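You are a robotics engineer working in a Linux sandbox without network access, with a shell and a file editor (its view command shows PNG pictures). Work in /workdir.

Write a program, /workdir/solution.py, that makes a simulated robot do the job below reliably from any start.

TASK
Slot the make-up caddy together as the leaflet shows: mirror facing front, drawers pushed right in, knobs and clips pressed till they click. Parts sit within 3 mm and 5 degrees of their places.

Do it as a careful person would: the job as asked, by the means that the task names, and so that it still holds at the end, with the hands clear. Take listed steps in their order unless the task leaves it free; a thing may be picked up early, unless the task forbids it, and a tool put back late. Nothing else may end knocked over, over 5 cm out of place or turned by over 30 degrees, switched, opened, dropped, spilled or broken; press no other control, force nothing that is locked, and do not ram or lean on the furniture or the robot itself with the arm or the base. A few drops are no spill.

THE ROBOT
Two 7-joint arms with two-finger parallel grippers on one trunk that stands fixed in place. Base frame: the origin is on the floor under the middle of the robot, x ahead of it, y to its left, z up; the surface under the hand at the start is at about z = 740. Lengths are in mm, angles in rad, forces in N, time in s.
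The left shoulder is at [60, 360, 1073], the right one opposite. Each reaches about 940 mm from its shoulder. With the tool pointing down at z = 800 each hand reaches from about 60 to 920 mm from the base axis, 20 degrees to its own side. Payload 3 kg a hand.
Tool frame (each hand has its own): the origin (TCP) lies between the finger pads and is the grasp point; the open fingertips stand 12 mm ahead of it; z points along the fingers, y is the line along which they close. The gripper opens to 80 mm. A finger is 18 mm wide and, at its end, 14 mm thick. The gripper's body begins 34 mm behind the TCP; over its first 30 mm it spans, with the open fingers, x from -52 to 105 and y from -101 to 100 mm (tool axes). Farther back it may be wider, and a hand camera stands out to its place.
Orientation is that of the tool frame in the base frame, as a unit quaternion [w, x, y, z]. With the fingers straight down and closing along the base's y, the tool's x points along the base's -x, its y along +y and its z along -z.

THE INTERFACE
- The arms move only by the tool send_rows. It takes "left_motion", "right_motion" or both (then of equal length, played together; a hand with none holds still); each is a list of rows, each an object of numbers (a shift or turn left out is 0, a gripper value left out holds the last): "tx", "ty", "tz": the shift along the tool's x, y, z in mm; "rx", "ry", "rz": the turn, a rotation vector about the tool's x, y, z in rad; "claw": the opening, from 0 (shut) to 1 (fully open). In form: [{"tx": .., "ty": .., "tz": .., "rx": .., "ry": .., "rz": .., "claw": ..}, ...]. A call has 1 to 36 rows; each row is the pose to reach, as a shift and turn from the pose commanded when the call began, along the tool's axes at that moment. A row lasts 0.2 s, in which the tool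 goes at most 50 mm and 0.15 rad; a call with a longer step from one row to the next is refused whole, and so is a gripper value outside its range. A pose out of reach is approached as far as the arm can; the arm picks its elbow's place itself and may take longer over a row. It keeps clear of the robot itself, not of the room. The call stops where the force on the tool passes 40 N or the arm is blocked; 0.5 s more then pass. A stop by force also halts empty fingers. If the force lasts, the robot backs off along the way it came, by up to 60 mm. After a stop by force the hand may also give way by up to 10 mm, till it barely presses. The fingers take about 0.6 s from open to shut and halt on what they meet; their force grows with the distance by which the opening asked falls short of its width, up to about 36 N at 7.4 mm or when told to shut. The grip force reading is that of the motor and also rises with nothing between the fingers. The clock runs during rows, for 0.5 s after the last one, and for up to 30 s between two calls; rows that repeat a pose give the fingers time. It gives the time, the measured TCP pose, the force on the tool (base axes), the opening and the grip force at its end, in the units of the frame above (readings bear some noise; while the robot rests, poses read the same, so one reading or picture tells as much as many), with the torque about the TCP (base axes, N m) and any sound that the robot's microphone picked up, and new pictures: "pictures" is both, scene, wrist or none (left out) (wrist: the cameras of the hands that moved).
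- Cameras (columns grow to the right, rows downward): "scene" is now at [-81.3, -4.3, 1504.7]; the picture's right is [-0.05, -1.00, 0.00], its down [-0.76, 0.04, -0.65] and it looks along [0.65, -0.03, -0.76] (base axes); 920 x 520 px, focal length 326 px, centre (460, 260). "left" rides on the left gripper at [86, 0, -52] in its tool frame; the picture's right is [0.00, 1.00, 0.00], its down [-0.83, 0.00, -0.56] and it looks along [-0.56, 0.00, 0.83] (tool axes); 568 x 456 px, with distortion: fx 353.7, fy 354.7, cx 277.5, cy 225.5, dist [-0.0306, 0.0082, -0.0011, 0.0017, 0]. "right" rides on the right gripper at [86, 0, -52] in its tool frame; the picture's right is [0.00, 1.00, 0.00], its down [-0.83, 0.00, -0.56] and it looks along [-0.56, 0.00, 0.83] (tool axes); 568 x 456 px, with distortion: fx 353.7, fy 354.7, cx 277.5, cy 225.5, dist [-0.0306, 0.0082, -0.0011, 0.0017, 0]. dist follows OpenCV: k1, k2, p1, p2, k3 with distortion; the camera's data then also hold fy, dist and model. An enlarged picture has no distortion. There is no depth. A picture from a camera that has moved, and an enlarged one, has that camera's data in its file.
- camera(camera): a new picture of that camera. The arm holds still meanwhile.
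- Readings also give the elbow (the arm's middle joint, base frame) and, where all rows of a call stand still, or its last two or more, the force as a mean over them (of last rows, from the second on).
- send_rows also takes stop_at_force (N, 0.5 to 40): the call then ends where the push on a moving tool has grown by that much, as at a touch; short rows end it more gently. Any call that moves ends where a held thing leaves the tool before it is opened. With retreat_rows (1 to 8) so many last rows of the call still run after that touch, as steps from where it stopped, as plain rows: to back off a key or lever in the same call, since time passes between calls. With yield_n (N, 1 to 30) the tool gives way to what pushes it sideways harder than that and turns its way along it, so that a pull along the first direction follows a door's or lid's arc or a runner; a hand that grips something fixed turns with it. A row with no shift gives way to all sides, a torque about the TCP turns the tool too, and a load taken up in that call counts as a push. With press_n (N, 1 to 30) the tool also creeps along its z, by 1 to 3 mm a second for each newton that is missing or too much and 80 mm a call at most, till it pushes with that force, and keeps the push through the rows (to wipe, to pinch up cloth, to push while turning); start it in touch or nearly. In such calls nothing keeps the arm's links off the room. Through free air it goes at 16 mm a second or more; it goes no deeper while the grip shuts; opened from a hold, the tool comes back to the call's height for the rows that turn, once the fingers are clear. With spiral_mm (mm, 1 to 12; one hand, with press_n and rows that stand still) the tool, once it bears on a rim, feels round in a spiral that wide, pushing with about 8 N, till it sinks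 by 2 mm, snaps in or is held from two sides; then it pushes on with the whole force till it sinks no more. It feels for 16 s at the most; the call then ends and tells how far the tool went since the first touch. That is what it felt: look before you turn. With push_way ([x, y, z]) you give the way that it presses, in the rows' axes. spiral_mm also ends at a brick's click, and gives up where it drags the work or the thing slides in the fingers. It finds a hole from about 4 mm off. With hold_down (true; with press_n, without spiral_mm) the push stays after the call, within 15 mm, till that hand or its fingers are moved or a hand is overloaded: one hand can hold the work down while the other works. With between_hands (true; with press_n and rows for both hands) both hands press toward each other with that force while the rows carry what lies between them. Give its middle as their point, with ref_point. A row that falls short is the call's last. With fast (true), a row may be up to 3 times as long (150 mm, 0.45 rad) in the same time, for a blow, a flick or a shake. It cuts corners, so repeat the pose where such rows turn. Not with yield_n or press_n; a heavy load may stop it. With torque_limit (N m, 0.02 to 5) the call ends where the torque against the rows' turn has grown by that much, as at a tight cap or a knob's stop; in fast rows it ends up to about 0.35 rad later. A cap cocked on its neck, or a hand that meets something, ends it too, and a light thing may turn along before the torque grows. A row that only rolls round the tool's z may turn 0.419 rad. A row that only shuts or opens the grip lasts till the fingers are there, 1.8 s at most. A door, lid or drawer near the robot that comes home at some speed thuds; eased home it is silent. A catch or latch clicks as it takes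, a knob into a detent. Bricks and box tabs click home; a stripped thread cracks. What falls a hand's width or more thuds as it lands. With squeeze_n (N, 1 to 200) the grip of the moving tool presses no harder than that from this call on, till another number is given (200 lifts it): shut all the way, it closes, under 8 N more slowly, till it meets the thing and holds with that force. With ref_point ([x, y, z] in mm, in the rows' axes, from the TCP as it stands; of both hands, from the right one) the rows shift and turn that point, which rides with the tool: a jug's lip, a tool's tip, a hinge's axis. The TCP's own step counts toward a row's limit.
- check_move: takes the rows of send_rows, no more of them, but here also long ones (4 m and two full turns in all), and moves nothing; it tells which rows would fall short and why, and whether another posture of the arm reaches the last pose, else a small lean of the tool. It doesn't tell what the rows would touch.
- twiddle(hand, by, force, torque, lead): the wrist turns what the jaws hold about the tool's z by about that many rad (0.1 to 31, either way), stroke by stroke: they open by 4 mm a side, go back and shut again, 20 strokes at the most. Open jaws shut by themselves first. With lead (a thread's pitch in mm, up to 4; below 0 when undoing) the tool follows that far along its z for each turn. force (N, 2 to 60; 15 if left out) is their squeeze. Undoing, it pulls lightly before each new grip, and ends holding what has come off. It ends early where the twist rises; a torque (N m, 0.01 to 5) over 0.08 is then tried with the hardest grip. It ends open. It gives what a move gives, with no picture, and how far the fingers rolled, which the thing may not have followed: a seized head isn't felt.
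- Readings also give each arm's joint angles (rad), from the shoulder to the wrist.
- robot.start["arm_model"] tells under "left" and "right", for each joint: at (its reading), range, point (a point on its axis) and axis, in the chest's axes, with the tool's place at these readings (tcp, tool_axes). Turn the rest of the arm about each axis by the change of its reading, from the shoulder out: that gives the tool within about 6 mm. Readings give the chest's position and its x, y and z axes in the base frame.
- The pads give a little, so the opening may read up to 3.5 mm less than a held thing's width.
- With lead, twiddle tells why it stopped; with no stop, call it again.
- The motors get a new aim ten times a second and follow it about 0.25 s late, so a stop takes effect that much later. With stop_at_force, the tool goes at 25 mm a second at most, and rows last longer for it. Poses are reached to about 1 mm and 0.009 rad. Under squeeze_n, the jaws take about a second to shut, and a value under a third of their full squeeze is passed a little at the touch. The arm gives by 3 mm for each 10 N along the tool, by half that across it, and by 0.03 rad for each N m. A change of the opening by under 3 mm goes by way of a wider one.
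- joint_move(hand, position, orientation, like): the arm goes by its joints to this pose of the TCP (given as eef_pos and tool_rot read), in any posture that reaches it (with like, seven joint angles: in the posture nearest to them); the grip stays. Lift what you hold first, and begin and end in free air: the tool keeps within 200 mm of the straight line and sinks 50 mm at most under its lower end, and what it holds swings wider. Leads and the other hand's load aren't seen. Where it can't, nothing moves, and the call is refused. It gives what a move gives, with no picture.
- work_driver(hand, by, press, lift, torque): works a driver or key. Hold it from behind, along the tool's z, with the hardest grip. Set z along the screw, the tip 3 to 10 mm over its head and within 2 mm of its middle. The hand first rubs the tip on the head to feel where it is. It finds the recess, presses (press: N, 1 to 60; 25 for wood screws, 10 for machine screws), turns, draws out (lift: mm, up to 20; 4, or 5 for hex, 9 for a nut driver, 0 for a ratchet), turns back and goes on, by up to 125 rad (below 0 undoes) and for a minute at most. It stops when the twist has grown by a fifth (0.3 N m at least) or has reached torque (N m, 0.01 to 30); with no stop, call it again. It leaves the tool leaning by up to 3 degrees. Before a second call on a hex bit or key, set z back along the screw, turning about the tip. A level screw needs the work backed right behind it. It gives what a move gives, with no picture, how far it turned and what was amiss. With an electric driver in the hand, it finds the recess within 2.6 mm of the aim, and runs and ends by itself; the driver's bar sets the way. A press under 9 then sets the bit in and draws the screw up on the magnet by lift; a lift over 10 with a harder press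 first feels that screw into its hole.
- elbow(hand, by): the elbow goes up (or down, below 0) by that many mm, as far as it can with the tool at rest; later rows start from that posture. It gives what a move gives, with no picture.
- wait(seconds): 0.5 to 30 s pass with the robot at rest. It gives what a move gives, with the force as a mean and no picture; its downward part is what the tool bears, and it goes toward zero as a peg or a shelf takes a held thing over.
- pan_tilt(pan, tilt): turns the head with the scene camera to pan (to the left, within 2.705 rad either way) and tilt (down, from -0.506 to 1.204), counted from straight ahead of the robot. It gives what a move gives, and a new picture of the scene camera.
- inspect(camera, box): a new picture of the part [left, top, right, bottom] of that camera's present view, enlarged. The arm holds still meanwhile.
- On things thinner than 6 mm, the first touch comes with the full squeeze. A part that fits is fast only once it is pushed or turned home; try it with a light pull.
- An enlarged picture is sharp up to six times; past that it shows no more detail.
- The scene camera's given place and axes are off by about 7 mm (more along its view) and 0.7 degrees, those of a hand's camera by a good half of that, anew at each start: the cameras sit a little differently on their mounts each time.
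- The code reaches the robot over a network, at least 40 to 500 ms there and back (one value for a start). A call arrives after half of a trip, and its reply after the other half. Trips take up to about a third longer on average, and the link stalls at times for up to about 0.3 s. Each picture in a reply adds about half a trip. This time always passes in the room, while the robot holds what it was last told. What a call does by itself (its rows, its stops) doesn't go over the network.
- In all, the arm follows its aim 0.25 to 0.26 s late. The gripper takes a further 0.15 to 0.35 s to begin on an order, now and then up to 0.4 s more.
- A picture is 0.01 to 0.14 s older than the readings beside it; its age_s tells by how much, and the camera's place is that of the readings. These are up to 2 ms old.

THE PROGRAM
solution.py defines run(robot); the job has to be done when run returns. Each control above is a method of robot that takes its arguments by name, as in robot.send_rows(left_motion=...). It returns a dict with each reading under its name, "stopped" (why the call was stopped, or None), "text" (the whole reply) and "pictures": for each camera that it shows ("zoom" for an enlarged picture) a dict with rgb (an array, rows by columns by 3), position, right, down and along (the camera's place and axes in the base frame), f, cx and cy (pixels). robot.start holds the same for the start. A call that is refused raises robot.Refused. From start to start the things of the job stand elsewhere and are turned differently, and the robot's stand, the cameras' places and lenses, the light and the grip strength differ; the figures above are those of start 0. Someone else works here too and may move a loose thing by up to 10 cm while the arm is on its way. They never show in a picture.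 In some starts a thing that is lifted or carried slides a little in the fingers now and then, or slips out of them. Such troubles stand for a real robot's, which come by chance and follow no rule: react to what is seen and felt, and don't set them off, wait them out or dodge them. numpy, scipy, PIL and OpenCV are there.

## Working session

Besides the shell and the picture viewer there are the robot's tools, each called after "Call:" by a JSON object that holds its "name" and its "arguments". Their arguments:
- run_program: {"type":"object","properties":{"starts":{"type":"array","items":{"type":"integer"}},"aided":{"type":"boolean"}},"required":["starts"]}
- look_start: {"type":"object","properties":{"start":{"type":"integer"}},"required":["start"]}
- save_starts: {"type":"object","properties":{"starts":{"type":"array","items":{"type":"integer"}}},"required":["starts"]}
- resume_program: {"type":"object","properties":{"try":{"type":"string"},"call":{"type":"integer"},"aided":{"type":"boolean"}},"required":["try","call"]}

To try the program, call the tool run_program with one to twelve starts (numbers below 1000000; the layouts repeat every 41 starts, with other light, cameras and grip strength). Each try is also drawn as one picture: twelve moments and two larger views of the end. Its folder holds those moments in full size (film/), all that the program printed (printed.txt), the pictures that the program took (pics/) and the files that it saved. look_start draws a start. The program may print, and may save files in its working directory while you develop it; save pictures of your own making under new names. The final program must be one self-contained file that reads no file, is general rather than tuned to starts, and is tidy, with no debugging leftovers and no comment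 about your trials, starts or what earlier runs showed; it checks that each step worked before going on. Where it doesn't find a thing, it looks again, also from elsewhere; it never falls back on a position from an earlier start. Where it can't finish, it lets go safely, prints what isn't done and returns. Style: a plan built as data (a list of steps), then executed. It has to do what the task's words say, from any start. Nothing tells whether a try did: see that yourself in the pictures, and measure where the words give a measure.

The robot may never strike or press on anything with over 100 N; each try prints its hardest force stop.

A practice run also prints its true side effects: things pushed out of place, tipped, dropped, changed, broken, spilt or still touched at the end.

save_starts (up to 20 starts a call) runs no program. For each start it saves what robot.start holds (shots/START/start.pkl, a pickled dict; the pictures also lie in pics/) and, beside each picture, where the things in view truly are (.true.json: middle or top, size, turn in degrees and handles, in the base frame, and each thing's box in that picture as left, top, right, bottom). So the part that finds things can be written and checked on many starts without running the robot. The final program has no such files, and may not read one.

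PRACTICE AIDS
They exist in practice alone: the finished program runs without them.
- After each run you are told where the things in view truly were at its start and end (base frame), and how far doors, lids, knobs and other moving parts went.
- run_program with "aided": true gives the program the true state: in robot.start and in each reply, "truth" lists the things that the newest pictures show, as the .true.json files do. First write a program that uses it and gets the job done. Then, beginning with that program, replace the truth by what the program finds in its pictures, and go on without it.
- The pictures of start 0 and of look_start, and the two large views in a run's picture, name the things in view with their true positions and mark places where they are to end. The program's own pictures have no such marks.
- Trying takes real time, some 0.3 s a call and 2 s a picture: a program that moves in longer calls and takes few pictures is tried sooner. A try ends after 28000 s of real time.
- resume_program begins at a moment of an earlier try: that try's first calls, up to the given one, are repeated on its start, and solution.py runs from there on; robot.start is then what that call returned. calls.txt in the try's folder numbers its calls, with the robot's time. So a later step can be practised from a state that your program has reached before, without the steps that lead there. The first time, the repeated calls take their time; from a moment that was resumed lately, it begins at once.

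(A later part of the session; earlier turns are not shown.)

```bash
cd /workdir && cat src/75_turn.py src/77_room.py
```

```text
# ---------------------------------------------------------------------- turning the caddy

WORK_SPOT = np.array([485., -65.])      # where both hands get at the caddy well, its front to the right
BASE_RIM = BASE.skin[BASE.skin[:, 2] == -4]


def choose_site(bench, movable=()):
    """The place nearest to the work spot that is free of all but the movable shapes."""
    base = bench['base']
    sites = twist([(x, y, base.pose[2, 3], 0, 0, 0) for x in range(455, 520, 10) for y in range(-145, 10, 10)])
    others = [body for body in bench.scene if body not in bench.riders(base) and body.shape not in movable]
    cost = np.linalg.norm(sites[:, :2, 3] - WORK_SPOT, axis=1) + 8 * (25 - room_for(BASE_RIM, sites, others, 25))
    return sites[cost.argmin()]


def sliding_way(bench, site):
    """Poses of the base on a short and free way over the table to the site."""
    base, dice = bench['base'], np.random.default_rng(0)
    others = [body for body in bench.scene if body not in bench.riders(base)]
    start, end = np.r_[base.pose[:2, 3], heading(base.pose)], np.r_[site[:2, 3], 0]
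    ways = []
    for count in range(400):
        end[2] = count % 2 * np.sign(start[2]) * 360
        stops = [start + f * (end - start) + np.r_[dice.normal(size=2) * count / 6, 0]
                 for f in np.sort(dice.choice([0, dice.random(), 1], 2))]
        corners = np.array([start, *stops, end])
        lengths = np.linalg.norm(np.diff(corners, axis=0) * [1, 1, 2.4], axis=1)
        steps = np.vstack([np.linspace(a, b, int(n / 12) + 2)[1:] for a, b, n in zip(corners, corners[1:], lengths)])
        poses = twist(np.c_[steps[:, :2], np.tile([site[2, 3], 0, 0], (len(steps), 1)), steps[:, 2]])
        room = room_for(BASE_RIM, np.array([base.pose, *poses]), others, 25)
        wanted = np.minimum(room[0] + 3 * np.arange(len(room)), min(room[-1], 20))
        if bench.work_area(poses[:, :3, 3] - [130, 0, 0]).all():
            ways.append((lengths.sum() + 150 * np.maximum(wanted - room, 0).max(), poses))
    if not ways:
        raise Trouble('there is no way to slide the base')
    return min(ways, key=lambda way: way[0])[1]


def turn_caddy(bench, handle, grasps):
    """Slides the base to its site by a wall that stands in it, with as many grips as the wrist needs."""
    base, handle, site = bench['base'], bench[handle], choose_site(bench)
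    for _ in range(5):
        distance, angle = gap(base.pose, site)
        if distance < 8 and angle < 3:
            return
        whole_way, caddy = sliding_way(bench, site), bench.riders(base)
        for share, hand in itertools.product((1, .6, .3), bench.hands):
            way = whole_way[:int(np.ceil(share * len(whole_way)))]
            later = [handle.pose, *thinned(way, 12) @ handle.local]
            if best_grasp(bench, hand, handle, grasps, later, caddy)[1]:
                break
        bench.park(hand.other)
        grip(bench, hand, handle, grasps, later, caddy)
        held = inv(base.pose) @ hand.aimed
        hand.line(*(way @ held), pace=5, stop_at_force=15)
        base.pose = levelled(hand.pose @ inv(held), base.pose[2, 3])
        let_go(hand, base)
        view = bench.look(hand, base.points, distances=(300,))
        if not view or fit([Guess(caddy, ON_TABLE * [3, 3, 1, 1, 1, 4])], [view], bench.scene) < .55:
            bench.locate([base], base.middle)
    raise Trouble('the base could not be turned to its site')


# ---------------------------------------------------------------------- making room

ALL_ROUND = range(0, 360, 15)
TURNS = (0, 45, -45, 90, -90, 135, -135, 180)
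KNOB_GRASPS = (grips([(0, 0, 14)], (54, 35), 14, yaw=90, back=6, turns=ALL_ROUND)
               + grips([(0, 0, 13)], (66, 56, 80), 14, yaw=90, back=9, turns=(90, 270)))
CLIP_GRASPS = grips([(0, 0, 16)], (0, 15, -15, 30, -30), 25, yaw=90, turns=(0, 180))
FRONT_LANE = Shape(None, [block(-90, 90, -230, -64, -12, 50)], step=0)      # where the drawers are lined up
REAR_LANE = Shape(None, [block(-100, 100, 64, 250, 50, 100)], step=0)       # where a hand backs the caddy

MOVABLE = (KNOB, CLIP, CUP, DRAWER)


def loose_things(bench):
    return [body for body in bench.scene if body.shape in MOVABLE and not body.parent]


def upset(shape, pose):
    """Whether a thing has to be turned over before it can be set in."""
    return pose[2, 2] < (-.9 if shape is KNOB else .9)


def ways_to_move(bench, thing):
    """Grasps for moving a loose thing, each set with its pose over a spot as it is let go, and as it then lies."""
    spot, level = frame(*thing.middle[:2], min(thing.points[:, 2])), bench.racks[2, 3]
    if upset(thing.shape, thing.pose) and thing.shape is KNOB:
        yield (grips([(0, 0, .5)], (145, 135, 157), 12, yaw=90, back=8, turns=ALL_ROUND),
               frame(z=8, rx=108) @ frame(z=-14.5), frame(y=14.5, z=6.5, ry=88, rz=-90))
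    elif upset(thing.shape, thing.pose):
        possible = roomy(all_grasps(thing.shape), thing.pose, bench.obstacles(bench.left, [thing]))
        for rest in map(thing.shape.standing, (np.eye(4), frame(rx=90), frame(rx=-90))):
            if rest[2, 2] > thing.pose[2, 2] + .1:
                yield cheapest(roomy(possible, raised(spot @ rest, level - spot[2, 3]), bench.surroundings[:1]), 40), rest, rest
        return
    if thing.shape is CUP:
        grasps = grips([(0, 0, 96)], (0, 20, -20), 38) + grips([(0, 0, 96)], (0, 20, -20), 48, yaw=90)
    elif thing.shape is DRAWER:
        grasps = (grips([(43.25, 0, 31), (-43.25, 0, 31)], (0, 20, -20), 3.5, yaw=90)
                  + grips([(0, 48.25, 31)], (0, 20, -20), 3.5))
    else:
        grasps = []
        for yaw in range(0, 180, 15):
            width = np.ptp(place(inv(spot @ frame(rz=yaw)), thing.points)[:, 1])
            height = max(np.ptp(thing.points[:, 2]) * (thing.pose[2, 3] > level + 20), 15)
            for grasp in grips([(0, 0, height)], (0, 15, -15, 30, -30), width, yaw):
                grasps.append(replace(grasp, pose=inv(thing.pose) @ spot @ grasp.pose, cost=grasp.cost + width / 8 - 1.5,
                                      leeway=width - 8))
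    yield grasps, inv(spot) @ thing.pose, inv(spot) @ thing.pose


def merit(bench, job, part=None):
    """How well the job's part, or a twin of it, can be taken and set in as things stand, and by which hand."""
    part, path = part or bench[job.part], job.path(bench['base'].pose)
    loose = [body for body in loose_things(bench) if body.name != part.name]
    if part.shape is DRAWER and room_for(part.shape.skin, np.array(path[:2]), loose, 5).min() < 4:
        return -np.inf, ''
    return max((best_grasp(bench, getattr(bench, hand), part, job.grasps, path)[0], hand) for hand in job.hands)


def finished(bench, site):
    """The bench as it will be with the boards and drawers in the caddy at the site."""
    future = bench.imagined({'base': site})
    future.things.update({name: Body(name, bench[name].shape, job.home, future['base'])
                          for name, job in bench.jobs.items() if bench[name].shape not in (KNOB, CLIP, CUP)})
    return future


def free_spots(bench, hand, thing, site):
    """Places on the table that suit the hand and have room all round, the best first."""
    others = [body for body in {*bench.scene, *finished(bench, site).scene} if body.name != thing.name]
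    others += [Body('lane', lane, site) for lane in (FRONT_LANE, REAR_LANE)[:1 + (thing.shape is CUP)]]
    spots = twist([(x, hand.side * y, bench.racks[2, 3], 0, 0, 0) for x in range(390, 740, 20) for y in range(40, 400, 20)])
    spots = spots[bench.work_area(spots[:, :3, 3] + [-60, hand.side * (60 if hand.side > 0 else 130), 0])]
    room = np.minimum(room_for(np.array([[0, 0, 8.]]), spots, others, 200) - thing.shape.size / 2 + 75,
                      room_for(np.array([[0, 0, 80.]]), spots, others, 200))
    wish = (450, hand.side * (300 if hand.name in bench.jobs[thing.name].hands else 100))
    cost = np.linalg.norm(spots[:, :2, 3] - wish, axis=1) + 8 * np.maximum(115 - room, 0)
    for _ in range(4):
        spot = spots[cost.argmin()]
        yield spot
        cost[np.linalg.norm(spots[:, :3, 3] - spot[:3, 3], axis=1) < 60] = np.inf


def moves(bench, thing, site):
    """Ways to put a loose thing elsewhere: hand, grasps, its pose as it is let go and as it then lies."""
    hands = sorted(bench.hands, key=lambda hand: hand.name not in bench.jobs[thing.name].hands)
    for (grasps, *poses), hand in itertools.product(ways_to_move(bench, thing), hands):
        taking = best_grasp(bench, hand, thing, grasps, [thing.pose])[0]
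        if np.isfinite(taking):
            for spot, turn in itertools.product(free_spots(bench, hand, thing, site), TURNS):
                goal, lying = (spot @ frame(rz=turn) @ pose for pose in poses)
                if best_grasp(bench, hand, thing, grasps, [raised(goal, 40), goal])[0] > min(taking - 1, -4):
                    yield hand, grasps, goal, lying


def set_aside(bench, thing, site):
    """Puts a loose thing where it is out of the way and good to take. Tells whether there was a way to."""
    future, best = finished(bench, site), None
    for hand, grasps, goal, lying in moves(bench, thing, site):
        if merit(future.imagined({thing.name: lying}), bench.jobs[thing.name])[0] > AWKWARD:
            best = hand, grasps, goal
            break
        if not best and np.any(np.greater(gap(goal, thing.pose), 70)):
            best = hand, grasps, goal
        if best and upset(thing.shape, lying):
            break
    if best:
        hand, grasps, goal = best
        take(bench, hand, thing, grasps, [raised(goal, 40), goal])
        put_down(bench, hand, goal)
    return bool(best)


def put_down(bench, hand, goal):
    """Puts the load on the table, and looks how it has come to lie."""
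    thing, tool = hand.load, goal @ inv(hand.load.local)
    bench.travel(hand, raised(tool, 40))
    hand.line(raised(tool, 15))
    hand.line(tool, pace=2, stop_at_force=4)
    let_go(hand, None)
    bench.examine(thing, thing.pose)
    if not thing.known:
        bench.locate([thing], goal[:3, 3], 120)


def lay_down(bench, hand):
    """Puts the load on a free spot: in a pose of rest if the grip allows, or else as near to one as it can."""
    part = hand.load
    spots = [spot @ frame(rz=turn) for spot in free_spots(bench, hand, part, bench['base'].pose) for turn in TURNS]
    for attitude in [*part.shape.rests, *(frame(rx=roll) @ DOWN @ part.local for roll in (45, -45, 0))]:
        goals = np.array(spots) @ part.shape.standing(attitude)
        tools = goals @ inv(part.local)
        joints, awkward = hand.arm.solve(tools)
        awkward[hand.clearance(raised(tools, 1.5), joints, bench.obstacles(hand), 3, hand.grasp.opening) < 1.2] = np.inf
        if np.isfinite(awkward).any():
            return put_down(bench, hand, goals[awkward.argmin()])
    raise Trouble(f'there is no place to lay the {part.name} down')


def clear_site(bench, turned):
    """Sets aside what lies on the caddy's site, or could not be taken from beside the finished caddy."""
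    site = bench['base'].pose if turned else choose_site(bench, movable=MOVABLE)
    for thing in loose_things(bench):
        near = room_for(BASE_RIM, site[None], [thing], 80)[0] < (75 if thing.shape is CUP else 20)
        near |= turned and REAR_LANE.nearness(place(inv(site), thing.points), 20).min() < 20
        small = thing.shape in (KNOB, CLIP) and thing.middle[2] < bench.racks[2, 3] + 20
        if near or small and merit(finished(bench, site), bench.jobs[thing.name])[0] < AWKWARD:
            set_aside(bench, thing, site)


def make_room(bench, job):
    """Sees to it that the job's part can be taken as the job wants, and returns the hand for that, or None.
    Of loose parts that are alike, the one that is best to take gets the job's name."""
    part = bench[job.part]
    for _ in range(4):
        loose = sorted(loose_things(bench), key=lambda body: np.linalg.norm(body.middle - part.middle))
        twins = [body for body in loose if body.shape is part.shape] if part in loose else [part]
        (rating, hand), best = max(((merit(bench, job, twin), twin) for twin in twins), key=lambda rated: rated[0])
        if np.isfinite(rating):
            part.local, best.local = best.local, part.local
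            return getattr(bench, hand)
        in_the_way = (body for body in loose if body is part or np.isfinite(merit(bench.imagined({body.name: None}), job)[0]))
        if not any(set_aside(bench, body, bench['base'].pose) for body in in_the_way):
            break
    return None


def fetch(bench, job):
    """Gets the job's part into a hand that holds it as the job wants, and returns that hand."""
    part = bench[job.part]
    if part.parent not in bench.hands:
        hand = make_room(bench, job)
        if hand:
            take(bench, hand, part, job.grasps, job.path(bench['base'].pose))
        else:
            pick_up(bench, job)
    for _ in range(5):
        hand = part.parent
        if hand.name in job.hands and any(hand.grasp.pose is grasp.pose for grasp in job.grasps):
            return hand
        if not hand_over(bench, job):
            lay_down(bench, hand)
            break
    raise Trouble(f'the {part.name} is not held as it has to be')
```

```bash
cd /workdir && cat src/80_set.py src/90_plan.py
```

```text
# ---------------------------------------------------------------------- setting a part in

ON_TABLE = np.array([1.5, 1.5, .4, .05, .05, .6])
IN_PLACE = np.array([.5, .5, .4, .7, .7, .3])


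@dataclass
class Job:
    """How one part gets to its place. Offsets are (x, y, z and turns) from home, in the caddy's frame."""
    part: str
    hands: tuple
    home: np.ndarray
    grasps: list
    approach: list          # offsets on the way to the last one, at which the part is lined up
    entry: tuple = ()       # offsets from there on to where it is let go, if that is not home
    mates: tuple = ()       # the parts it has to meet, if not just the base
    way: tuple = (0, 0, -1)
    force: float = 8.
    pushes: tuple = ()      # how the fingertips can push it home
    backstop: tuple = ()    # how the other hand backs the back board meanwhile
    clicks: bool = False
    play: tuple = (0, 0, 0)     # how far from home nothing guides it

    def pose(self, offset):
        """The part's pose in the caddy's frame at that offset."""
        return frame(*(self.home[:3, 3] + offset[:3]), *offset[3:]) @ frame(*-self.home[:3, 3]) @ self.home

    @property
    def last(self):
        return self.entry[-1] if self.entry else (0, 0, 0)

    def path(self, caddy):
        """The part's poses on its way into the caddy."""
        return [caddy @ self.pose(offset) for offset in (*self.approach, *self.entry, self.last)]


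def see_caddy(bench, views):
    """Fits the caddy to the views."""
    base = bench['base']
    base.pose = levelled(base.pose, bench.racks[2, 3] + 12)
    if track(bench.riders(base), ON_TABLE, (6, 6, 1, 1, 1, 6), views, bench.scene) < .5:
        raise Trouble('the caddy is not where it was')


def sight(bench, hand, job, views):
    """Fits the held part and the caddy to the views. Returns the frame that the part has to be brought to."""
    part, base = hand.load, bench['base']
    mates = [bench[name] for name in job.mates]
    see_caddy(bench, views)
    if track([part], in_hand_spread(part), (4, 1, 4, 1, 4, 1), views, bench.scene, hand.pose) < .45:
        raise Trouble(f'the {part.name} is not seen in the hand')
    refine([Guess([part], in_hand_spread(part) / 2, hand.pose),
            Guess([b for b in bench.riders(base) if b not in mates], ON_TABLE / 2)]
           + [Guess([mate], IN_PLACE, base.pose @ frame(*bench.jobs[mate.name].home[:3, 3])) for mate in mates],
           views, bench.scene)
    offsets = []
    for mate in mates:
        nearest = mate.shape.skin[part.shape.nearness(place(inv(part.pose) @ mate.pose, mate.shape.skin), 200).argmin()]
        offsets.append(place(mate.pose, nearest) - place(base.pose @ bench.jobs[mate.name].home, nearest))
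    return shifted(base.pose, np.mean(offsets, 0)) if mates else base.pose


def post_observer(bench, hand, points, poses):
    """Brings the other hand's camera to where it sees the points across this hand's line of sight, while this
    hand is at the first of the poses. It stays out of the way of all the poses."""
    joints = hand.arm.follow(np.array([[hand.pose, *poses]]), hand.joints[None])[0][0, 1:]
    stages = [hand.bodies(pose, posture) for pose, posture in zip(poses, joints)]
    middle = points.mean(0)
    own = unit((poses[0] @ hand.camera.mount)[:3, 3] - middle)

    def across(eye):
        return np.linalg.norm(np.cross(unit(eye - middle), own)) + .3 * abs(unit(eye - middle) @ poses[0][:3, 1])

    pose = bench.vantage(hand.other, points, slopes=(22, 35, 48), distances=(290, 380),
                         avoid=sum(stages, hand.bodies()), screens=stages[0], merit=across)
    if pose is None:
        raise Trouble('there is no place to watch from')
    if gap(pose, hand.other.pose)[0] > 5:
        bench.travel(hand.other, pose)
    hand.other.spread(FULL_OPENING)


def both_views(bench, hand, part):
    """Pictures of the part and the caddy by both hands, and a close one of a small part."""
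    points = padded(np.vstack([part.points, bench['base'].points]), 8)
    views = [hand.picture(points), hand.other.picture(points)]
    if part.shape.size < 50:
        views.append(hand.other.picture(padded(part.points, 45)))
    return views


def reach_for(bench, hand, part, touching, way, later):
    """Brings the shut fingers to 12 mm short of the part. Returns the pose, in its frame, at which they touch it."""
    touch = best_grasp(bench, hand, part, touching, [part.pose, later])[1]
    if not touch:
        raise Trouble(f'there is no room to push on the {part.name}')
    pose = part.pose @ touch.pose
    pose = shifted(pose, -way * ((FINGER.skin * [1, 0, 1] - [0, 0, TIP]) @ (way @ pose[:3, :3])).max())
    start = shifted(pose, -12 * way)
    bench.travel(hand, backed(start, 40))
    hand.spread(0)
    hand.line(start, pace=10)
    return inv(part.pose) @ pose


def draw_back(hand, way):
    hand.line(shifted(hand.pose, -10 * way), pace=4)
    hand.line(backed(hand.aimed, 60))


def feed(hand, goal, way, beyond, force):
    """Takes a part along its way to the goal, aiming so far beyond it. Where it rubs, the hand goes on from
    where the part has led it."""
    for _ in range(5):
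        before = hand.pose
        ran = hand.line(shifted(goal, beyond * way), pace=2, stop_at_force=force)
        missing = (goal - hand.pose)[:3, 3] @ way
        if ran or missing < 2 or (hand.pose - before)[:3, 3] @ way < 2:
            return
        goal = shifted(hand.pose, missing * way)


def press_till_click(hand, way):
    """Presses harder, and rocks the part a little, until a click is heard. Tells whether it was."""
    give = .15 + .15 * (way @ hand.pose[:3, 2]) ** 2        # mm for each N
    pressed, pivot = shifted(hand.pose, 24 * give * way), frame(*place(hand.load.local, hand.load.shape.middle))
    for angle in (0, 2.5, -2.5, 5, -5):
        if hand.load.clicked or not hand.line(pressed @ pivot @ frame(ry=angle) @ inv(pivot), pace=1.5):
            break
    return hand.load.clicked


def enter(bench, hand, job, tool, way):
    """Takes the lined-up part in. Tells whether it got there; if not, it is drawn out again."""
    beyond = 0 if any(job.last) else job.force * (.5 if job.backstop else .3)
    passed = [hand.aimed]
    for pose in map(tool, job.entry[:-1]):
        if not hand.line(pose, pace=2, stop_at_force=job.force):
            break
        passed.append(pose)
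    else:
        feed(hand, tool(job.last), way, beyond, job.force)
    missing = (tool(job.last) - hand.pose)[:3, 3]
    arrived = np.linalg.norm(missing - way * min(missing @ way, 0)) < 3
    if job.clicks:
        arrived = hand.load.clicked or arrived and (press_till_click(hand, way) or bool(job.pushes))
    if arrived:
        hand.ease()
    else:
        hand.line(*passed[::-1], pace=4)
    return arrived


def set_in(bench, hand, job):
    """Brings the held part to where it is let go."""
    part, base, back_board = hand.load, bench['base'], bench['back board']
    target, lined_up = base.pose, job.approach[-1]

    def tool(offset):
        return target @ job.pose(offset) @ inv(part.local)

    bench.travel(hand, tool(job.approach[0]))
    watched = np.vstack([place(target @ job.pose(offset), thinned(part.shape.skin, count))
                         for offset, count in ((lined_up, 200), (job.last, 100))])
    for attempt in range(3):
        post_observer(bench, hand, watched, [tool(lined_up), tool(job.last), backed(tool(job.last), 70)])
        if not attempt and len(job.approach) > 1:
            target = sight(bench, hand, job, both_views(bench, hand, part))
            hand.line(*map(tool, job.approach), pace=5, stop_at_force=6)
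        target = sight(bench, hand, job, both_views(bench, hand, part))
        way = target[:3, :3] @ job.way
        if job.backstop:
            touch = reach_for(bench, hand.other, back_board, job.backstop, -way, back_board.pose)
            hand.other.line(shifted(back_board.pose @ touch, -3 * way), pace=1, stop_at_force=2)
        hand.trim(tool(lined_up))
        arrived = enter(bench, hand, job, tool, way)
        if job.backstop:
            draw_back(hand.other, -way)
        if arrived:
            if job.backstop:
                base.pose = shifted(base.pose, way * ((hand.pose - tool(job.last))[:3, 3] @ way))
            return
    hand.line(*map(tool, job.approach[::-1]), pace=5, stop_at_force=6)
    hand.grasp = replace(hand.grasp, pose=inv(part.local))      # it is no longer trusted as the job's grasp
    raise Trouble(f'the {part.name} does not go in')


def push_home(bench, hand, job):
    """Pushes a part the rest of its way with the fingertips."""
    part, caddy = bench[job.part], bench['base'].pose
    way = caddy[:3, :3] @ job.way
    home = shifted(part.pose, way * ((caddy @ job.home - part.pose)[:3, 3] @ way))
    touch = reach_for(bench, hand, part, job.pushes, way, home)
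    hand.working_on = part
    hand.line(shifted(home @ touch, (2 + .3 * job.force * abs(way[2])) * way), pace=2, stop_at_force=job.force)
    part.pose = home
    draw_back(hand, way)
    hand.spread(FULL_OPENING)


def shift_home(bench, hand, job):
    """Lifts a part that stands free a little, and puts it down on its place."""
    part, base = bench[job.part], bench['base']
    grip(bench, hand, part, job.grasps, [part.pose])
    goal = base.pose @ job.home @ inv(part.local)
    hand.line(raised(hand.aimed, 3), raised(goal, 3), pace=2)
    hand.trim(raised(goal, 3))
    hand.line(goal, pace=1, stop_at_force=4)
    let_go(hand, base)
    hand.spread(FULL_OPENING)


def misplacement(bench, part, views):
    """How far (mm, degrees) the views show a part in the caddy to be from its home."""
    job, base = bench.jobs[part.name], bench['base']
    spread = np.r_[.5 + 2 * np.abs(job.way) + job.play, .7, .7, .7]
    anchor = frame(*part.middle) @ frame(rz=heading(base.pose))
    support = track([part], spread, (5, 5, 2, 4, 4, 4), views, bench.scene, anchor)
    middle = frame(*part.shape.middle)
    return gap(job.home @ middle, part.local @ middle) if support > .5 else (np.inf, np.inf)


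def check(bench, hand, job):
    """Makes sure that a part sits in its place, and helps it there if it is short of it."""
    part = bench[job.part]
    for tolerance in (2, 2, 2.4, 2.8):
        with hand.reserved():
            post_observer(bench, hand, part.points, [hand.pose])
        views = both_views(bench, hand, part)
        see_caddy(bench, views)
        distance, angle = misplacement(bench, part, views)
        if (part.clicked and distance < 4) if job.clicks else (distance < tolerance and angle < 4):
            print(f'{part.name}: {distance:.1f} mm and {angle:.1f} degrees from its place')
            part.local = part.local if any(job.play) else job.home
            return
        if np.isinf(distance):
            break
        if any(job.play):
            shift_home(bench, hand, job)
        elif job.pushes:
            push_home(bench, hand, job)
    part.lose()
    raise Trouble(f'the {part.name} does not sit right')


def adopt(bench, job, within):
    """Counts a loose part to the caddy if it is no farther than that from its home, on its way in."""
    part, home = bench[job.part], bench['base'].pose @ job.home
    shape, way = part.shape, bench['base'].pose[:3, :3] @ job.way
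    short = np.clip((place(home, shape.middle) - part.middle) @ way, 0, within)
    seen = inv(shifted(home, -short * way)) @ part.pose
    marked = shape.mark is None or shape is CUP or np.linalg.norm((place(seen, shape.mark[:, :3]) - shape.mark[:, :3]).mean(0)) < 5
    if shape.nearness(place(seen, shape.skin), 5).max() < 3 and marked:
        part.parent, part.pose = bench['base'], shifted(home, -short * way)


def mount(bench, job):
    """Fetches a part, sets it in and checks it. Called again, it goes on from how things stand."""
    part, base = bench[job.part], bench['base']
    if not part.parent and (not job.clicks or part.clicked):
        adopt(bench, job, 2)
    if not part.parent and job.pushes and not job.clicks and np.isinf(merit(bench, job)[0]):
        adopt(bench, job, 50)
    if part.parent is base:
        hand = getattr(bench, job.hands[0])
        bench.look(hand, part.points)
    else:
        hand = fetch(bench, job)
        with hand.reserved():
            set_in(bench, hand, job)
            let_go(hand, base)
            hand.spread(FULL_OPENING)
    check(bench, hand, job)


def look_over(bench):
    """Looks at the finished caddy from several sides, and sees to every part that is not in its place."""
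    views = bench.look_round(np.vstack([body.points for body in bench.riders(bench['base'])]), 10, 340)
    if len(views) < 2:
        raise Trouble('there is no place to look from')
    see_caddy(bench, views)
    doubtful = []
    for job in bench.jobs.values():
        part = bench[job.part]
        before = part.local
        if part.parent is not bench['base'] or np.any(np.greater(misplacement(bench, part, views), (2.5, 4))):
            doubtful.append(job)
        part.local = before
    for job in doubtful:
        mount(bench, job)


# ---------------------------------------------------------------------- the plan

LEFT, RIGHT = ('left',), ('right',)
SIDES = {'right': 1, 'left': -1}
POST_WALLS, SIDE_WALLS = ('right post wall', 'left post wall'), ('right side wall', 'left side wall')
POST_GRASPS = grips([(20, 0, 150)], (0, 10, -10))
LEANS = (0, 3, -3)


def post_wall_job(side):
    return Job(f'{side} post wall', LEFT, frame(48.5 * SIDES[side], rz=90), POST_GRASPS,
               [(0, 0, 110), (0, 0, 12)], pushes=touches([(20, 0, 160.5)], (0,), yaw=90))


def side_wall_job(side):
    return Job(f'{side} side wall', LEFT, frame(113.5 * SIDES[side], rz=90),
               grips([(38, 0, 75), (47, 0, 75)], (30, 20)),
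               [(0, 0, 110), (0, 0, 12)], pushes=touches([(40, 0, 84)], (30, 20)))


def back_board_job():
    return Job('back board', RIGHT, frame(y=47),
               grips([(x, 0, 82) for x in (0, 12, -12, 70, -70)], (0, 15, -15, 30, -30, 45, -45), turns=(0, 180), leans=LEANS),
               [(0, 0, 180), (0, 0, 93)], mates=POST_WALLS + SIDE_WALLS, force=12,
               pushes=touches([(12, 0, 84), (-12, 0, 84)], (0,)))


def pocket_front_job(side):
    out = SIDES[side]
    return Job(f'{side} pocket front', LEFT, frame(87.5 * out, -46, rz=90 - 90 * out), grips([(10.5, 0, 48)], (0,)),
               [(3 * out, 0, 110), (3 * out, 0, 55)], [(.3 * out, 0, 55), (0, 0, 4.5)],
               pushes=touches([(11, 0, 44)], (0,)))


def divider_job(side):
    out = SIDES[side]
    return Job(f'{side} divider', LEFT, frame(87.5 * out, rz=90 - 90 * out), grips([(1.5, 0, 64)], (20,)),
               [(3 * out, 0, 175), (3 * out, 0, 73)], [(.3 * out, 0, 73), (0, 0, 0)],
               pushes=touches([(0, 0, 64)], (20,)))


def shelf_job():
    return Job('shelf', RIGHT, frame(0, -3.3, 44),
               grips([(-20.5, -34.75, z) for z in (8, 13.5)], (3,), 25.5, turns=(0, 180)), [(0, -42, 78, 0, 20)],
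               [(0, -42, 24, 0, 20), (0, -42, 20), (0, -42, .7), (0, -36, .7)], POST_WALLS, (0, 1, 0), 8,
               touches([(0, -47.5, 2.5)], (-60, -50), yaw=90))


def window_board_job():
    return Job('window board', RIGHT, frame(0, -7, 89), grips([(0, -39.9, z) for z in (9, 13.5)], (0, 10, -10), 21.75),
               [(0, 0, 100, 0, 20), (0, 0, 31, 0, 20), (0, 0, 28), (0, 0, 11)], mates=POST_WALLS,
               pushes=touches([(0, -39.9, 5)], (0,)))


def drawer_job(which, floor, headroom):
    lift = headroom / 2
    return Job(f'{which} drawer', RIGHT, frame(0, -5.5, floor),
               grips([(x, -27, 33) for x in (43.25, -43.25)], (-30, -20, -38), 3.5, yaw=90),
               [(0, -125, 30), (0, -114, lift)], [(0, -42, lift)], POST_WALLS, (0, 1, 0), 8,
               touches([(x, -50, 24) for x in (0, 27, -27)], (-50, -40, -60), yaw=90))


def knob_job(which, floor):
    level = floor + 18.5
    return Job(f'{which} knob', RIGHT, frame(0, -55.5, level, rx=90),
               KNOB_GRASPS,
               [(0, -40, 0), (0, -14, 0)], mates=(f'{which} drawer',), way=(0, 1, 0), force=20,
               backstop=touches([(0, 2.5, level)], (50, 40, 60), yaw=90), clicks=True)


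def mirror_job():
    return Job('mirror', LEFT, frame(0, 20, 112), grips([(0, 0, 73)], (0, 15, -15, 30, -30, 45, -45), 6, leans=LEANS),
               [(0, 0, 70), (0, 0, 28)], mates=POST_WALLS, force=5, pushes=touches([(0, 0, 74)], (0,)))


def clip_job(side):
    return Job(f'{side} clip', RIGHT + LEFT, frame(48.5 * SIDES[side], 20, 151.8, rz=90),
               CLIP_GRASPS,
               [(0, 0, 50), (0, 0, 16)], mates=(f'{side} post wall',), force=20,
               pushes=touches([(0, -4 * SIDES[side], 12.5)], (0,), yaw=90), clicks=True)


def cup_job():
    return Job('cup', LEFT, frame(-81, 23.5), grips([(-7, 0, 100.5)], (-25, -35), 38, turns=(0, 180)),
               [(-5, 0, 180), (-3, 0, 95)], force=5, play=(2, 1, 0))


PLAN = [
    ('find the parts', survey),
    ('right post wall', mount, post_wall_job('right')),
    ('clear the site', clear_site, False),
    ('turn the base to the hands', turn_caddy, 'right post wall', POST_GRASPS),
    ('left post wall', mount, post_wall_job('left')),
    ('clear round the caddy', clear_site, True),
    ('right side wall', mount, side_wall_job('right')),
    ('left side wall', mount, side_wall_job('left')),
    ('back board', mount, back_board_job()),
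    ('right pocket front', mount, pocket_front_job('right')),
    ('left pocket front', mount, pocket_front_job('left')),
    ('right divider', mount, divider_job('right')),
    ('left divider', mount, divider_job('left')),
    ('shelf', mount, shelf_job()),
    ('window board', mount, window_board_job()),
    ('lower drawer', mount, drawer_job('lower', 0, 1.8)),
    ('upper drawer', mount, drawer_job('upper', 49, 3)),
    ('lower knob', mount, knob_job('lower', 0)),
    ('upper knob', mount, knob_job('upper', 49)),
    ('mirror', mount, mirror_job()),
    ('right clip', mount, clip_job('right')),
    ('left clip', mount, clip_job('left')),
    ('cup', mount, cup_job()),
    ('look it over', look_over),
]
JOBS = [step[2] for step in PLAN if step[1] is mount]


def regroup(bench, label):
    """Gets the hands clear after a trouble, and looks where the caddy and any lost things are."""
    for hand in bench.hands:
        hand.line(backed(hand.pose, 30), pace=5, stop_at_force=8)
    for hand in bench.hands:
        bench.park(hand)
    if label == PLAN[0][0]:
        return
    base = bench['base']
    view = base.known and bench.look_with_either(base.points, distances=(320,))
    if not view or track(bench.riders(base), ON_TABLE, (6, 6, 1, 1, 1, 6), [view], bench.scene) < .5:
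        bench.locate([base], (base.pose if base.known else base.last_seen)[:3, 3])
    for body in bench.things.values():
        if body.local is None:
            bench.locate([body], body.last_seen[:3, 3])
            if body.name != label:
                adopt(bench, bench.jobs[body.name], 2)
            for other in loose_things(bench):
                if other is not body and np.linalg.norm(other.middle - body.middle) < body.shape.size / 2 + 80:
                    view = bench.look_with_either(other.points)
                    if view and not recheck(bench, other, [view]):
                        bench.locate([other], other.middle)
    for hand in bench.hands:
        if hand.load and hand.load.name != label:
            lay_down(bench, hand)


def persist(bench, label, action, *arguments):
    """Carries out one step of the plan, starting it anew after a trouble. Tells whether it is done."""
    patience = 10
    while patience > 0:
        try:
            if patience < 10:
                regroup(bench, label)
            action(bench, *arguments)
            return True
        except Exception as trouble:
            print(f'{label}: {trouble}.')
            patience -= 5 if isinstance(trouble, Missing) else 1
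    return False


def withdraw(bench):
    """Lays down whatever a hand still holds, and takes the hands out of the way."""
    for hand, step in itertools.product(bench.hands, (lay_down, Bench.park)):
        try:
            if hand.load or step is not lay_down:
                step(bench, hand)
        except Exception as trouble:
            print(f'{hand.name} hand: {trouble}.')


def run(robot):
    bench = Bench(robot, JOBS)
    for index, step in enumerate(PLAN):
        if not persist(bench, *step):
            print('Not done: ' + '; '.join(label for label, *_ in PLAN[index:]) + '.')
            break
    else:
        print('The caddy is assembled.')
    withdraw(bench)
```

```bash
cd /workdir && cat dev/wrap.py dev/show.sh; cat dev/replay.py | head -80
```

```text
# ===== development wrapper =====
import os, pickle, time, traceback, copy, base64, zlib, sys
np.set_printoptions(precision=2, suppress=True, linewidth=170)
class Dev:
    n = 0; calls = 0; clock = 0.; truth = {}; f = None; quiet = 0; bench = None; t0 = time.time(); keep = True; gave_up = 0
def log(*a):
    if Dev.f is None: Dev.f = open('log.txt', 'w')
    print(*a, file=Dev.f, flush=True)
def say(*a): log(*a); print(*a)
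def overlay(view, bodies, scene):
    im = np.clip(view.rgb[..., ::-1] * 1.2, 0, 255).astype(np.uint8); k = 1.5
    im = cv2.resize(im, None, fx=k, fy=k, interpolation=cv2.INTER_CUBIC)
    P, D = view.edges_of(bodies, scene) if bodies else ([], [])
    if len(P):
        px, d, n = view.across(P, D); off, cl = view.nearest_edge(px, n, 1.5)
        ok = (cl > .3) & (abs(off) < 2.5 * np.hypot(.4, .15 * view.focal / d))
        for p, o in zip(px, ok): cv2.circle(im, tuple(np.int32(((p + .5) * k - .5) * 16)), 14, (0, 255, 0) if o else (0, 0, 255), -1, cv2.LINE_AA, 4)
    return np.ascontiguousarray(im[::-1, ::-1]) if view.pose[2, 1] > 0 else im
SHAPES = {id(v): k for k, v in list(globals().items()) if isinstance(v, Shape)}
SHAPES.update({id(r[1]): f'RACKS[{i}][1]' for i, r in enumerate(RACKS)})
def pack(b): return (b.name, SHAPES.get(id(b.shape)) or ((b.shape.solids[0].centres, b.shape.solids[0].radii) if isinstance(b.shape.solids[0], Balls) else None), b.pose)
def packview(v): return dict(png=cv2.imencode('.webp', v.rgb, [cv2.IMWRITE_WEBP_QUALITY, 97])[1], f=v.focal, c=v.centre, pose=v.pose, screens=[pack(b) for b in v.screens], cast=v.cast)
_init = View.__init__
def _vinit(self, picture, pose, screens=(), cast=(0, 0)): _init(self, picture, pose, screens, cast); self.cast = cast
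View.__init__ = _vinit
_fit, _seek = fit, seek
def fit(guesses, views, scene):
    Dev.n += 1; tag = f'f{Dev.n:03d}'
    pickle.dump(dict(views=[packview(v) for v in views], scene=[pack(b) for b in scene], guesses=[([pack(b) for b in g.bodies], g.spread, g.anchor) for g in guesses]), open(tag + '.pkl', 'wb'))
    t = time.time(); r = _fit(guesses, views, scene)
    log(f'  {tag} {time.time() - t:.1f}s', *[f'| {g.bodies[0].name} {g.step} sup {g.support:.2f} n {g.seen}' for g in guesses])
    ims = [overlay(v, sum((g.bodies for g in guesses), []), scene) for v in views]
    cv2.imwrite(tag + '.jpg', np.hstack([cv2.resize(i, (i.shape[1] * 684 // i.shape[0], 684)) for i in ims]), [1, 88])
    return r
_track = track
def track(bodies, spread, widening, views, scene, anchor=None):
    global fit
    Dev.n += 1; tag = f'f{Dev.n:03d}'; P0 = bodies[0].pose; M0 = bodies[0].middle
    pickle.dump(dict(views=[packview(v) for v in views], scene=[pack(b) for b in scene], guesses=[([pack(b) for b in bodies], spread, anchor)]), open(tag + '.pkl', 'wb'))
    t = time.time(); logged, fit = fit, _fit
    try: r = _track(bodies, spread, widening, views, scene, anchor)
    finally: fit = logged
    A = frame(*M0) if anchor is None else anchor
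    log(f'  {tag} {time.time() - t:.1f}s track {bodies[0].name} {untwist(inv(A) @ bodies[0].pose @ inv(P0) @ A)} sup {r:.2f}')
    ims = [overlay(v, bodies, scene) for v in views]
    cv2.imwrite(tag + '.jpg', np.hstack([cv2.resize(i, (i.shape[1] * 684 // i.shape[0], 684)) for i in ims]), [1, 88])
    return r
def seek(group, views, others, spot, radius, inside, hint=None):
    Dev.n += 1; tag = f'f{Dev.n:03d}'
    pickle.dump(dict(views=[packview(v) for v in views], scene=[pack(b) for b in others], find=(group[0].name, SHAPES[id(group[0].shape)]), riders=[(b.name, SHAPES[id(b.shape)], b.local) for b in group[1:]], spot=spot, radius=radius, hint=hint, racks=Dev.bench.racks), open(tag + '.pkl', 'wb'))
    t = time.time(); q, pose = _seek(group, views, others, spot, radius, inside, hint)
    log(f'  {tag} {time.time() - t:.1f}s seek {group[0].name} views {len(views)} r {radius:.0f} q {q:.2f}', None if pose is None else untwist(pose))
    b = [] if pose is None else [Body('x', group[0].shape, pose)]
    ims = [overlay(v, b, b + others) for v in views]
    cv2.imwrite(tag + '.jpg', np.hstack([cv2.resize(i, (i.shape[1] * 684 // i.shape[0], 684)) for i in ims]), [1, 88])
    return q, pose
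_mc = mark_contrast
def mark_contrast(view, body, scene):
    r = _mc(view, body, scene)
    if r is not None: log(f'  mark {body.name} {r:.2f}', untwist(body.pose))
    return r
_meeting = meeting
def meeting(bench, giver, grasps, later):
    t = time.time(); Dev.quiet += 1
    try: r = _meeting(bench, giver, grasps, later)
    finally: Dev.quiet -= 1
    log(f'  meeting {time.time() - t:.1f}s {len(grasps)} grasps', r and (untwist(r[0]), untwist(r[1].pose))); return r
def logged(name, quiet=False):
    f = globals()[name]
    def g(*a, **k):
        t = time.time(); log(f'  > {name}', *[getattr(x, 'name', None) or getattr(x, 'part', '') for x in a[1:] if not isinstance(x, np.ndarray)]); r = f(*a, **k); log(f'  < {name} {time.time() - t:.0f}s', getattr(r, 'name', r)); return r
    globals()[name] = g
for _n in ('hand_over', 'pick_up', 'set_aside', 'lay_down', 'shift_home', 'push_home', 'make_room'): logged(_n)
_regroup = regroup
def regroup(bench, label):
    log('  > regroup')
    try: _regroup(bench, label)
    except Exception as e: log('TROUBLE in regroup', e if isinstance(e, Trouble) else traceback.format_exc()); raise
    log('  < regroup')
class Tap:
    def __init__(s, robot): s._r = robot; s.start = robot.start; s.Refused = robot.Refused
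    def __getattr__(s, name):
        def call(**kw):
            r = getattr(s._r, name)(**kw); Dev.calls += 1
            tr = r.get('truth'); tr = tr.get('things') if isinstance(tr, dict) else tr
            if tr: Dev.truth = tr
            if 'clock' in r: Dev.clock = r['clock']
            h = kw.get('hand') or ('left' if 'left_motion' in kw else 'right' if 'right_motion' in kw else None)
            if h:
                rows = kw.get(h + '_motion') or [{}]; opt = {k: v for k, v in kw.items() if not k.endswith('_motion') and k not in ('hand', 'position', 'orientation', 'like')}
                last = np.array([rows[-1].get(k, 0) for k in ('tx', 'ty', 'tz')])
                extra = [l for l in r['text'].split('\n') if (':' not in l[:22] or 'ound' in l) and 'joints allow' not in l and l != r['stopped']] + [f'{k}={v}' for k, v in r.items() if not k.startswith(('left', 'right', 'chest', 'head')) and not k.startswith('stop') and k not in ('clock', 'text', 'pictures', 'truth')]
                log(f'#{Dev.calls} {Dev.clock:.1f} {h[0]} {name[:5]} n{len(rows)} {last.round(1)}', rows[-1].get('claw', ''), opt or '', '->', np.array(r[h + '_eef_pos']), 'F', np.array(r[h + '_wrist_force']), 'T', np.array(r[h + '_torque']), 'w', r[h + '_grip_width'], ('STOP ' + r['stopped'].replace('the force on the tool changed by as much as was asked', 'force').split('; the commanded')[0]) if r['stopped'] else '', ' '.join(extra)[:300])
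            return r
        return call
_binit = Bench.__init__
def _bench(self, robot, jobs): _binit(self, robot, jobs); Dev.bench = self
Bench.__init__ = _bench
_ls = least_squares
def least_squares(*a, **k):
    r = _ls(*a, **k); log('  ls', r.x, 'rms', np.std(r.fun[:-18]) * .4); return r
def state_of(b):
    par = lambda p: None if p is None else p.name
    return dict(things=[(n, SHAPES[id(t.shape)], t.local, par(t.parent)) for n, t in b.things.items()], racks=b.racks, calls=Dev.calls,
                cams={c.name: (c.mount, c.cast, c.focal, c.centre, c.size) for c in (b.left.camera, b.right.camera, b.head)},
                loads={h.name: h.load and h.load.name for h in (b.left, b.right)}, arms={h.name: h.arm.__dict__ for h in (b.left, b.right)})
def restore(b, st):
    hands = {'left': b.left, 'right': b.right}
    b.things = {n: Body(n, eval(s), l) for n, s, l, p in st['things']}
    for n, s, l, p in st['things']: b[n].parent = hands.get(p) or b.things.get(p)
    set_racks(b, st['racks'])
    b.head = Camera.__new__(Camera); b.head.name, b.head.robot = 'scene', b.robot
    for c in (b.left.camera, b.right.camera, b.head): c.mount, c.cast, c.focal, c.centre, c.size = st['cams'][c.name]
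    for n, h in hands.items(): h.load = b.things.get(st['loads'][n])
    Dev.calls = st['calls']
_rate = best_grasp
def best_grasp(bench, hand, part, *a):
    t = time.time(); m, g = _rate(bench, hand, part, *a)
    if not Dev.quiet and sys._getframe(1).f_code.co_name != 'moves': log(f'  grasp {time.time() - t:.1f}s {m:.1f}', hand.name, part.name, g and f'{g.pose[:3, 3]} z {g.pose[:3, 2]} x {g.pose[:3, 0]} turn {g.turn} lean {g.lean}')
    return m, g
_mis = misplacement
def misplacement(bench, part, views):
    H = bench.jobs[part.name].home; r = _mis(bench, part, views); log('  PLACED', part.name, untwist(frame(*-H[:3, 3]) @ part.local @ inv(H) @ frame(*H[:3, 3])), np.array(r)); return r
_sight = sight
def sight(bench, hand, job, views):
    r = _sight(bench, hand, job, views); log('  sight: mates off', untwist(inv(bench['base'].pose) @ r)[:3], 'in hand', untwist(hand.load.local @ hand.grasp.pose)); return r
DROPS = {}      # part name -> (offset of its middle from the racks frame or 'caddy', ...)
_set_in = set_in
def set_in(bench, hand, job):
    if job.part in DROPS:
        how = DROPS.pop(job.part); part = hand.load
        spot = (bench['base'].pose if how[0] == 'caddy' else bench.racks) @ frame(*how[1:4])
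        tool = shifted(hand.pose, spot[:3, 3] - part.middle)
        bench.travel(hand, tool); say('DEV DROP', job.part, how)
        hand.spread(FULL_OPENING); hand.load = None; part.lose()
        raise Trouble('dev drop')
    return _set_in(bench, hand, job)
KEEP_GOING = True
_persist = persist
def persist(bench, label, action, *a):
    ok = _persist(bench, label, action, *a)
    if not ok and KEEP_GOING and label != 'find the parts':
        say('GAVE UP', label); Dev.gave_up += 1
        for b in bench.things.values():
            if b.local is None: b.local = frame(2000, 0, 0)
        withdraw(bench)
        return Dev.gave_up < 3 and 'wall' not in label and 'turn' not in label
    return ok
RESUME = None; STOP = None; HOOK = None
_run = run
def run(robot):
    if RESUME:
        st = pickle.loads(zlib.decompress(base64.b64decode(RESUME))); start = dict(robot.start)
        start.update(arm_model=st['arm_model'], pictures={h: dict(position=[0, 0, 0], along=[0, 0, 1], down=[0, 1, 0], f=1, cx=0, cy=0, rgb=np.zeros((2, 2, 3))) for h in ('left', 'right')})
        if 'left_eef_pos' not in start: start.update({k: v for k, v in robot.wait(seconds=.5).items() if k != 'pictures'})
        tap = Tap(robot); tap.start = start
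    else: tap = Tap(robot)
    def wrapped(k, label, action):
        def go(bench, *a):
            if RESUME and k == FIRST and not bench.things: restore(bench, st)
            if k and not os.path.exists(f'state{k:02d}.pkl'):
                pickle.dump(dict(state_of(bench), k=k, arm_model=tap.start['arm_model']), open(f'state{k:02d}.pkl', 'wb'))
            log(f'== step {k} {label} calls {Dev.calls} clock {Dev.clock:.0f} real {time.time() - Dev.t0:.0f}')
            try: return action(bench, *a)
            except Exception as e:
                log('TROUBLE', e if isinstance(e, Trouble) else traceback.format_exc())
                raise
        return go
    PLAN[:] = [(s[0], wrapped(k, s[0], s[1]), *s[2:]) for k, s in enumerate(PLAN)][FIRST if RESUME else 0:STOP]
    if HOOK: PLAN.append(('hook', wrapped(STOP or 99, 'hook', HOOK)))
    try: _run(tap)
    except Exception: say(traceback.format_exc())
    log(f'end clock {Dev.clock:.0f} real {time.time() - Dev.t0:.0f} calls {Dev.calls} rss {__import__("resource").getrusage(0).ru_maxrss // 1024} cpu {time.process_time():.0f}')
    b = Dev.bench
    for t in b.scene: log(t.name, getattr(t.parent, 'name', None), untwist(t.local))
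#!/bin/bash
# show.sh RUN FROM [TO]
sed -n "/== step $2 /,/== step ${3:-99} \|^end clock/p" /workdir/runs/$1*/log.txt | grep -v "send_ n1 .*w [2-8][0-9]\.\|joint n1.*w [0-9.]* *$" | sed "s/ T \[[^]]*\]//; s/{'stop_at_force': \([0-9.]*\)}/<\1>/; s/  */ /g; s/send_ //" | cut -c1-${W:-170}
"""dry run from a saved state: python dev/replay.py RUN STEP [N]"""
import sys
RUN,K=sys.argv[1],int(sys.argv[2]); N=int(sys.argv[3]) if len(sys.argv)>3 and sys.argv[3][0]!='-' else 1
sys.argv=[a for a in sys.argv if a[0]=='-']; sys.argv.insert(0,'x')
exec(open('/workdir/dev/dry.py').read())
st=load(glob.glob(f'/workdir/runs/{RUN}*/state{K:02d}.pkl')[0]); n=int(glob.glob(f'/workdir/runs/{RUN}*')[0].split('start')[1])
begin(n%41%30)
B.things={nm:Body(nm,eval(s),l) for nm,s,l,p in st['things']}
for nm,s,l,p in st['things']: B[nm].parent=B.things.get(p)
set_racks(B,st['racks'])
_j=Hand.jump
def jump(h,pose,q):
    P=h.arm.forward(np.linspace(h.joints,q,20))[0][:,:3,3]
    builtins.print('      jump',h.name,h.pose[:3,3],h.joints,'->',pose[:3,3],pose[:3,2],q,'low',P[:,2].min().round()); _j(h,pose,q)
Hand.jump=jump
for label,action,*args in PLAN[K:K+N]:
    R.label=label; builtins.print(label); action(B,*args)
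```

```bash
cd /workdir && W=170 dev/show.sh 024_start7 2 4 | head -70; grep -n "^base\|^cup" runs/024_start7/log.txt
```

```text
== step 2 clear the site calls 128 clock 323 real 453
 grasp 0.9s -4.1 right left clip [ 0. 0. 16.] z [ 0. 0.26 -0.97] x [-0. -0.97 -0.26] turn 180 lean 0
 grasp 0.5s -3.5 left left clip [ 0. 0. 16.] z [-0. -0. -1.] x [ 0. 1. -0.] turn 0 lean 0
 grasp 1.4s -1.3 right right clip [ 0. 0. 16.] z [-0. -0. -1.] x [ 0. 1. -0.] turn 180 lean 0
 grasp 0.8s -inf left right clip None
 grasp 0.5s -inf right lower knob None
 > set_aside lower knob
 grasp 0.5s -3.3 right lower knob [ 0. 8.22 16.66] z [-0. -0.91 -0.41] x [ 0. 0.41 -0.91] turn 90 lean 0
 grasp 1.4s -2.8 right lower knob [-8.14 -0. 5.28] z [ 1. 0. -0.03] x [-0.03 0.09 -1. ] turn 0 lean 0
 f044 0.2s | lower knob [-0.29 -0.18 0.17 -0. 0.01 0.11] sup 0.82 n 106
#134 364.1 r n5 [ 0.3 -0.2 47.8] -> [ 732.5 -130.2 776.9] F [ 0.1 -0.6 0.3] w 25.9 
#135 366.4 r n7 [ 0. -0. 22.] <6> -> [ 732.4 -129.9 755.1] F [ 0.3 -0.2 -0.4] w 25.9 
#136 368.0 r n1 [0 0 0] 0.0 -> [ 732.3 -129.8 755.1] F [0.1 1.5 0.9] w 12.4 
#137 370.8 r n9 [ 0. -0. -28.] <12> -> [ 732.4 -129.8 782.7] F [-0.2 0.2 0.7] w 12.4 
#138 373.2 r n7 [ -0. -0.2 -117.1] -> [ 732.1 -129.7 900.4] F [-0.6 0.3 1.1] w 12.4 
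#140 378.3 r n7 [ 0. 0. 104.9] -> [ 509.1 -380.3 795.8] F [0.7 0.5 0.2] w 12.4 
#141 379.8 r n3 [ 0. 0. 25.] -> [ 509.6 -380.2 770.1] F [-0.1 0.2 -0.8] w 12.4 
#142 382.7 r n9 [ 0. 0. 15.] <4> -> [ 509.8 -379.3 755. ] F [ 0. -0.3 0.1] w 12.4 STOP stopped in row 9 (right hand): force 
#144 386.4 r n6 [ 0. 0. -25.] -> [ 509.8 -379.3 779.9] F [ 0.2 -1.2 1.4] w 26.5 
#145 388.1 r n4 [ 0. 0. -45.] -> [ 510.2 -379.4 824.4] F [ 0.1 0. -0.7] w 26.5 
 f045 11.6s seek lower knob views 3 r 27 q 0.80 [ 505.08 -378.87 746.41 1.34 88. -1.39]
 < set_aside 98s True
== step 3 turn the base to the hands calls 152 clock 402 real 555
 grasp 0.2s -3.4 left right post wall [ 20. 0. 150.] z [-0.17 0. -0.98] x [-0.98 0. 0.17] turn 0 lean 0
 grasp 0.2s -3.4 left right post wall [ 20. 0. 150.] z [-0.17 0. -0.98] x [-0.98 0. 0.17] turn 0 lean 0
 f046 0.7s | base [ 0.78 -0.18 0.04 0.11 0.09 0.02] sup 0.98 n 486
 f047 0.4s | right post wall [-0.28 0.05 0.19 0.04 0.15 0.13] sup 0.97 n 203
#157 417.6 l n1 [0 0 0] 0.2125 -> [442.4 -88. 970.8] F [0.2 0.2 0.1] w 16.4 
#158 419.5 l n5 [-0.8 1. 47.7] -> [443.2 -79.8 923.6] F [0.1 0.1 0.2] w 16.4 
#159 421.8 l n7 [ 0. 0. 22.] <6> -> [442.4 -76.5 902. ] F [-0.3 0.7 -1.1] w 16.4 
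#160 423.3 l n1 [0 0 0] 0.0 -> [442.4 -76.5 902. ] F [ 1.1 0.2 -0.5] w 4.8 
#161 431.4 l n36 [ 1.6 -15.6 0.4] <15> -> [426.5 -76.3 902. ] F [0.3 0. 0.2] w 4.8 
#162 439.5 l n36 [-14.1 47.1 -2.5] <15> -> [467.8 -50.1 901.9] F [0.1 0. 0.4] w 4.8 
#163 447.7 l n36 [-28.5 58.2 -5.1] <15> -> [477.6 14.5 902.2] F [ 0. 0.2 -0.7] w 4.8 
#164 455.8 l n36 [ 40.6 -66.2 7.2] <15> -> [531.3 -42.1 901.9] F [-0.3 0.1 1.3] w 4.8 
#165 457.1 l n2 [ 2.8 -2.3 0.5] <15> -> [533.8 -44.4 902. ] F [-1.6 0.2 0.3] w 4.8 
#166 459.1 l n1 [0 0 0] 0.2125 -> [533.7 -45.4 902.3] F [-0.3 -0.4 0.1] w 16.9 
#167 461.3 l n6 [ 0. -0. -25.] -> [534.2 -40.5 926.2] F [0.6 0.8 0.8] w 16.9 
#168 463.0 l n4 [ 0. 0. -45.] -> [533.7 -32.4 970.7] F [-0.8 0.7 -0.1] w 16.9 
 f048 0.2s | base [-0.25 -0.08 0.16 -0.06 -0.02 -0.45] sup 0.94 n 766
== step 4 left post wall calls 171 clock 470 real 678
1776:base None [2000.    0.    0.    0.    0.    0.]
1779:cup base [-84.28  22.85  -0.91   0.62   0.58  -0.45]
```

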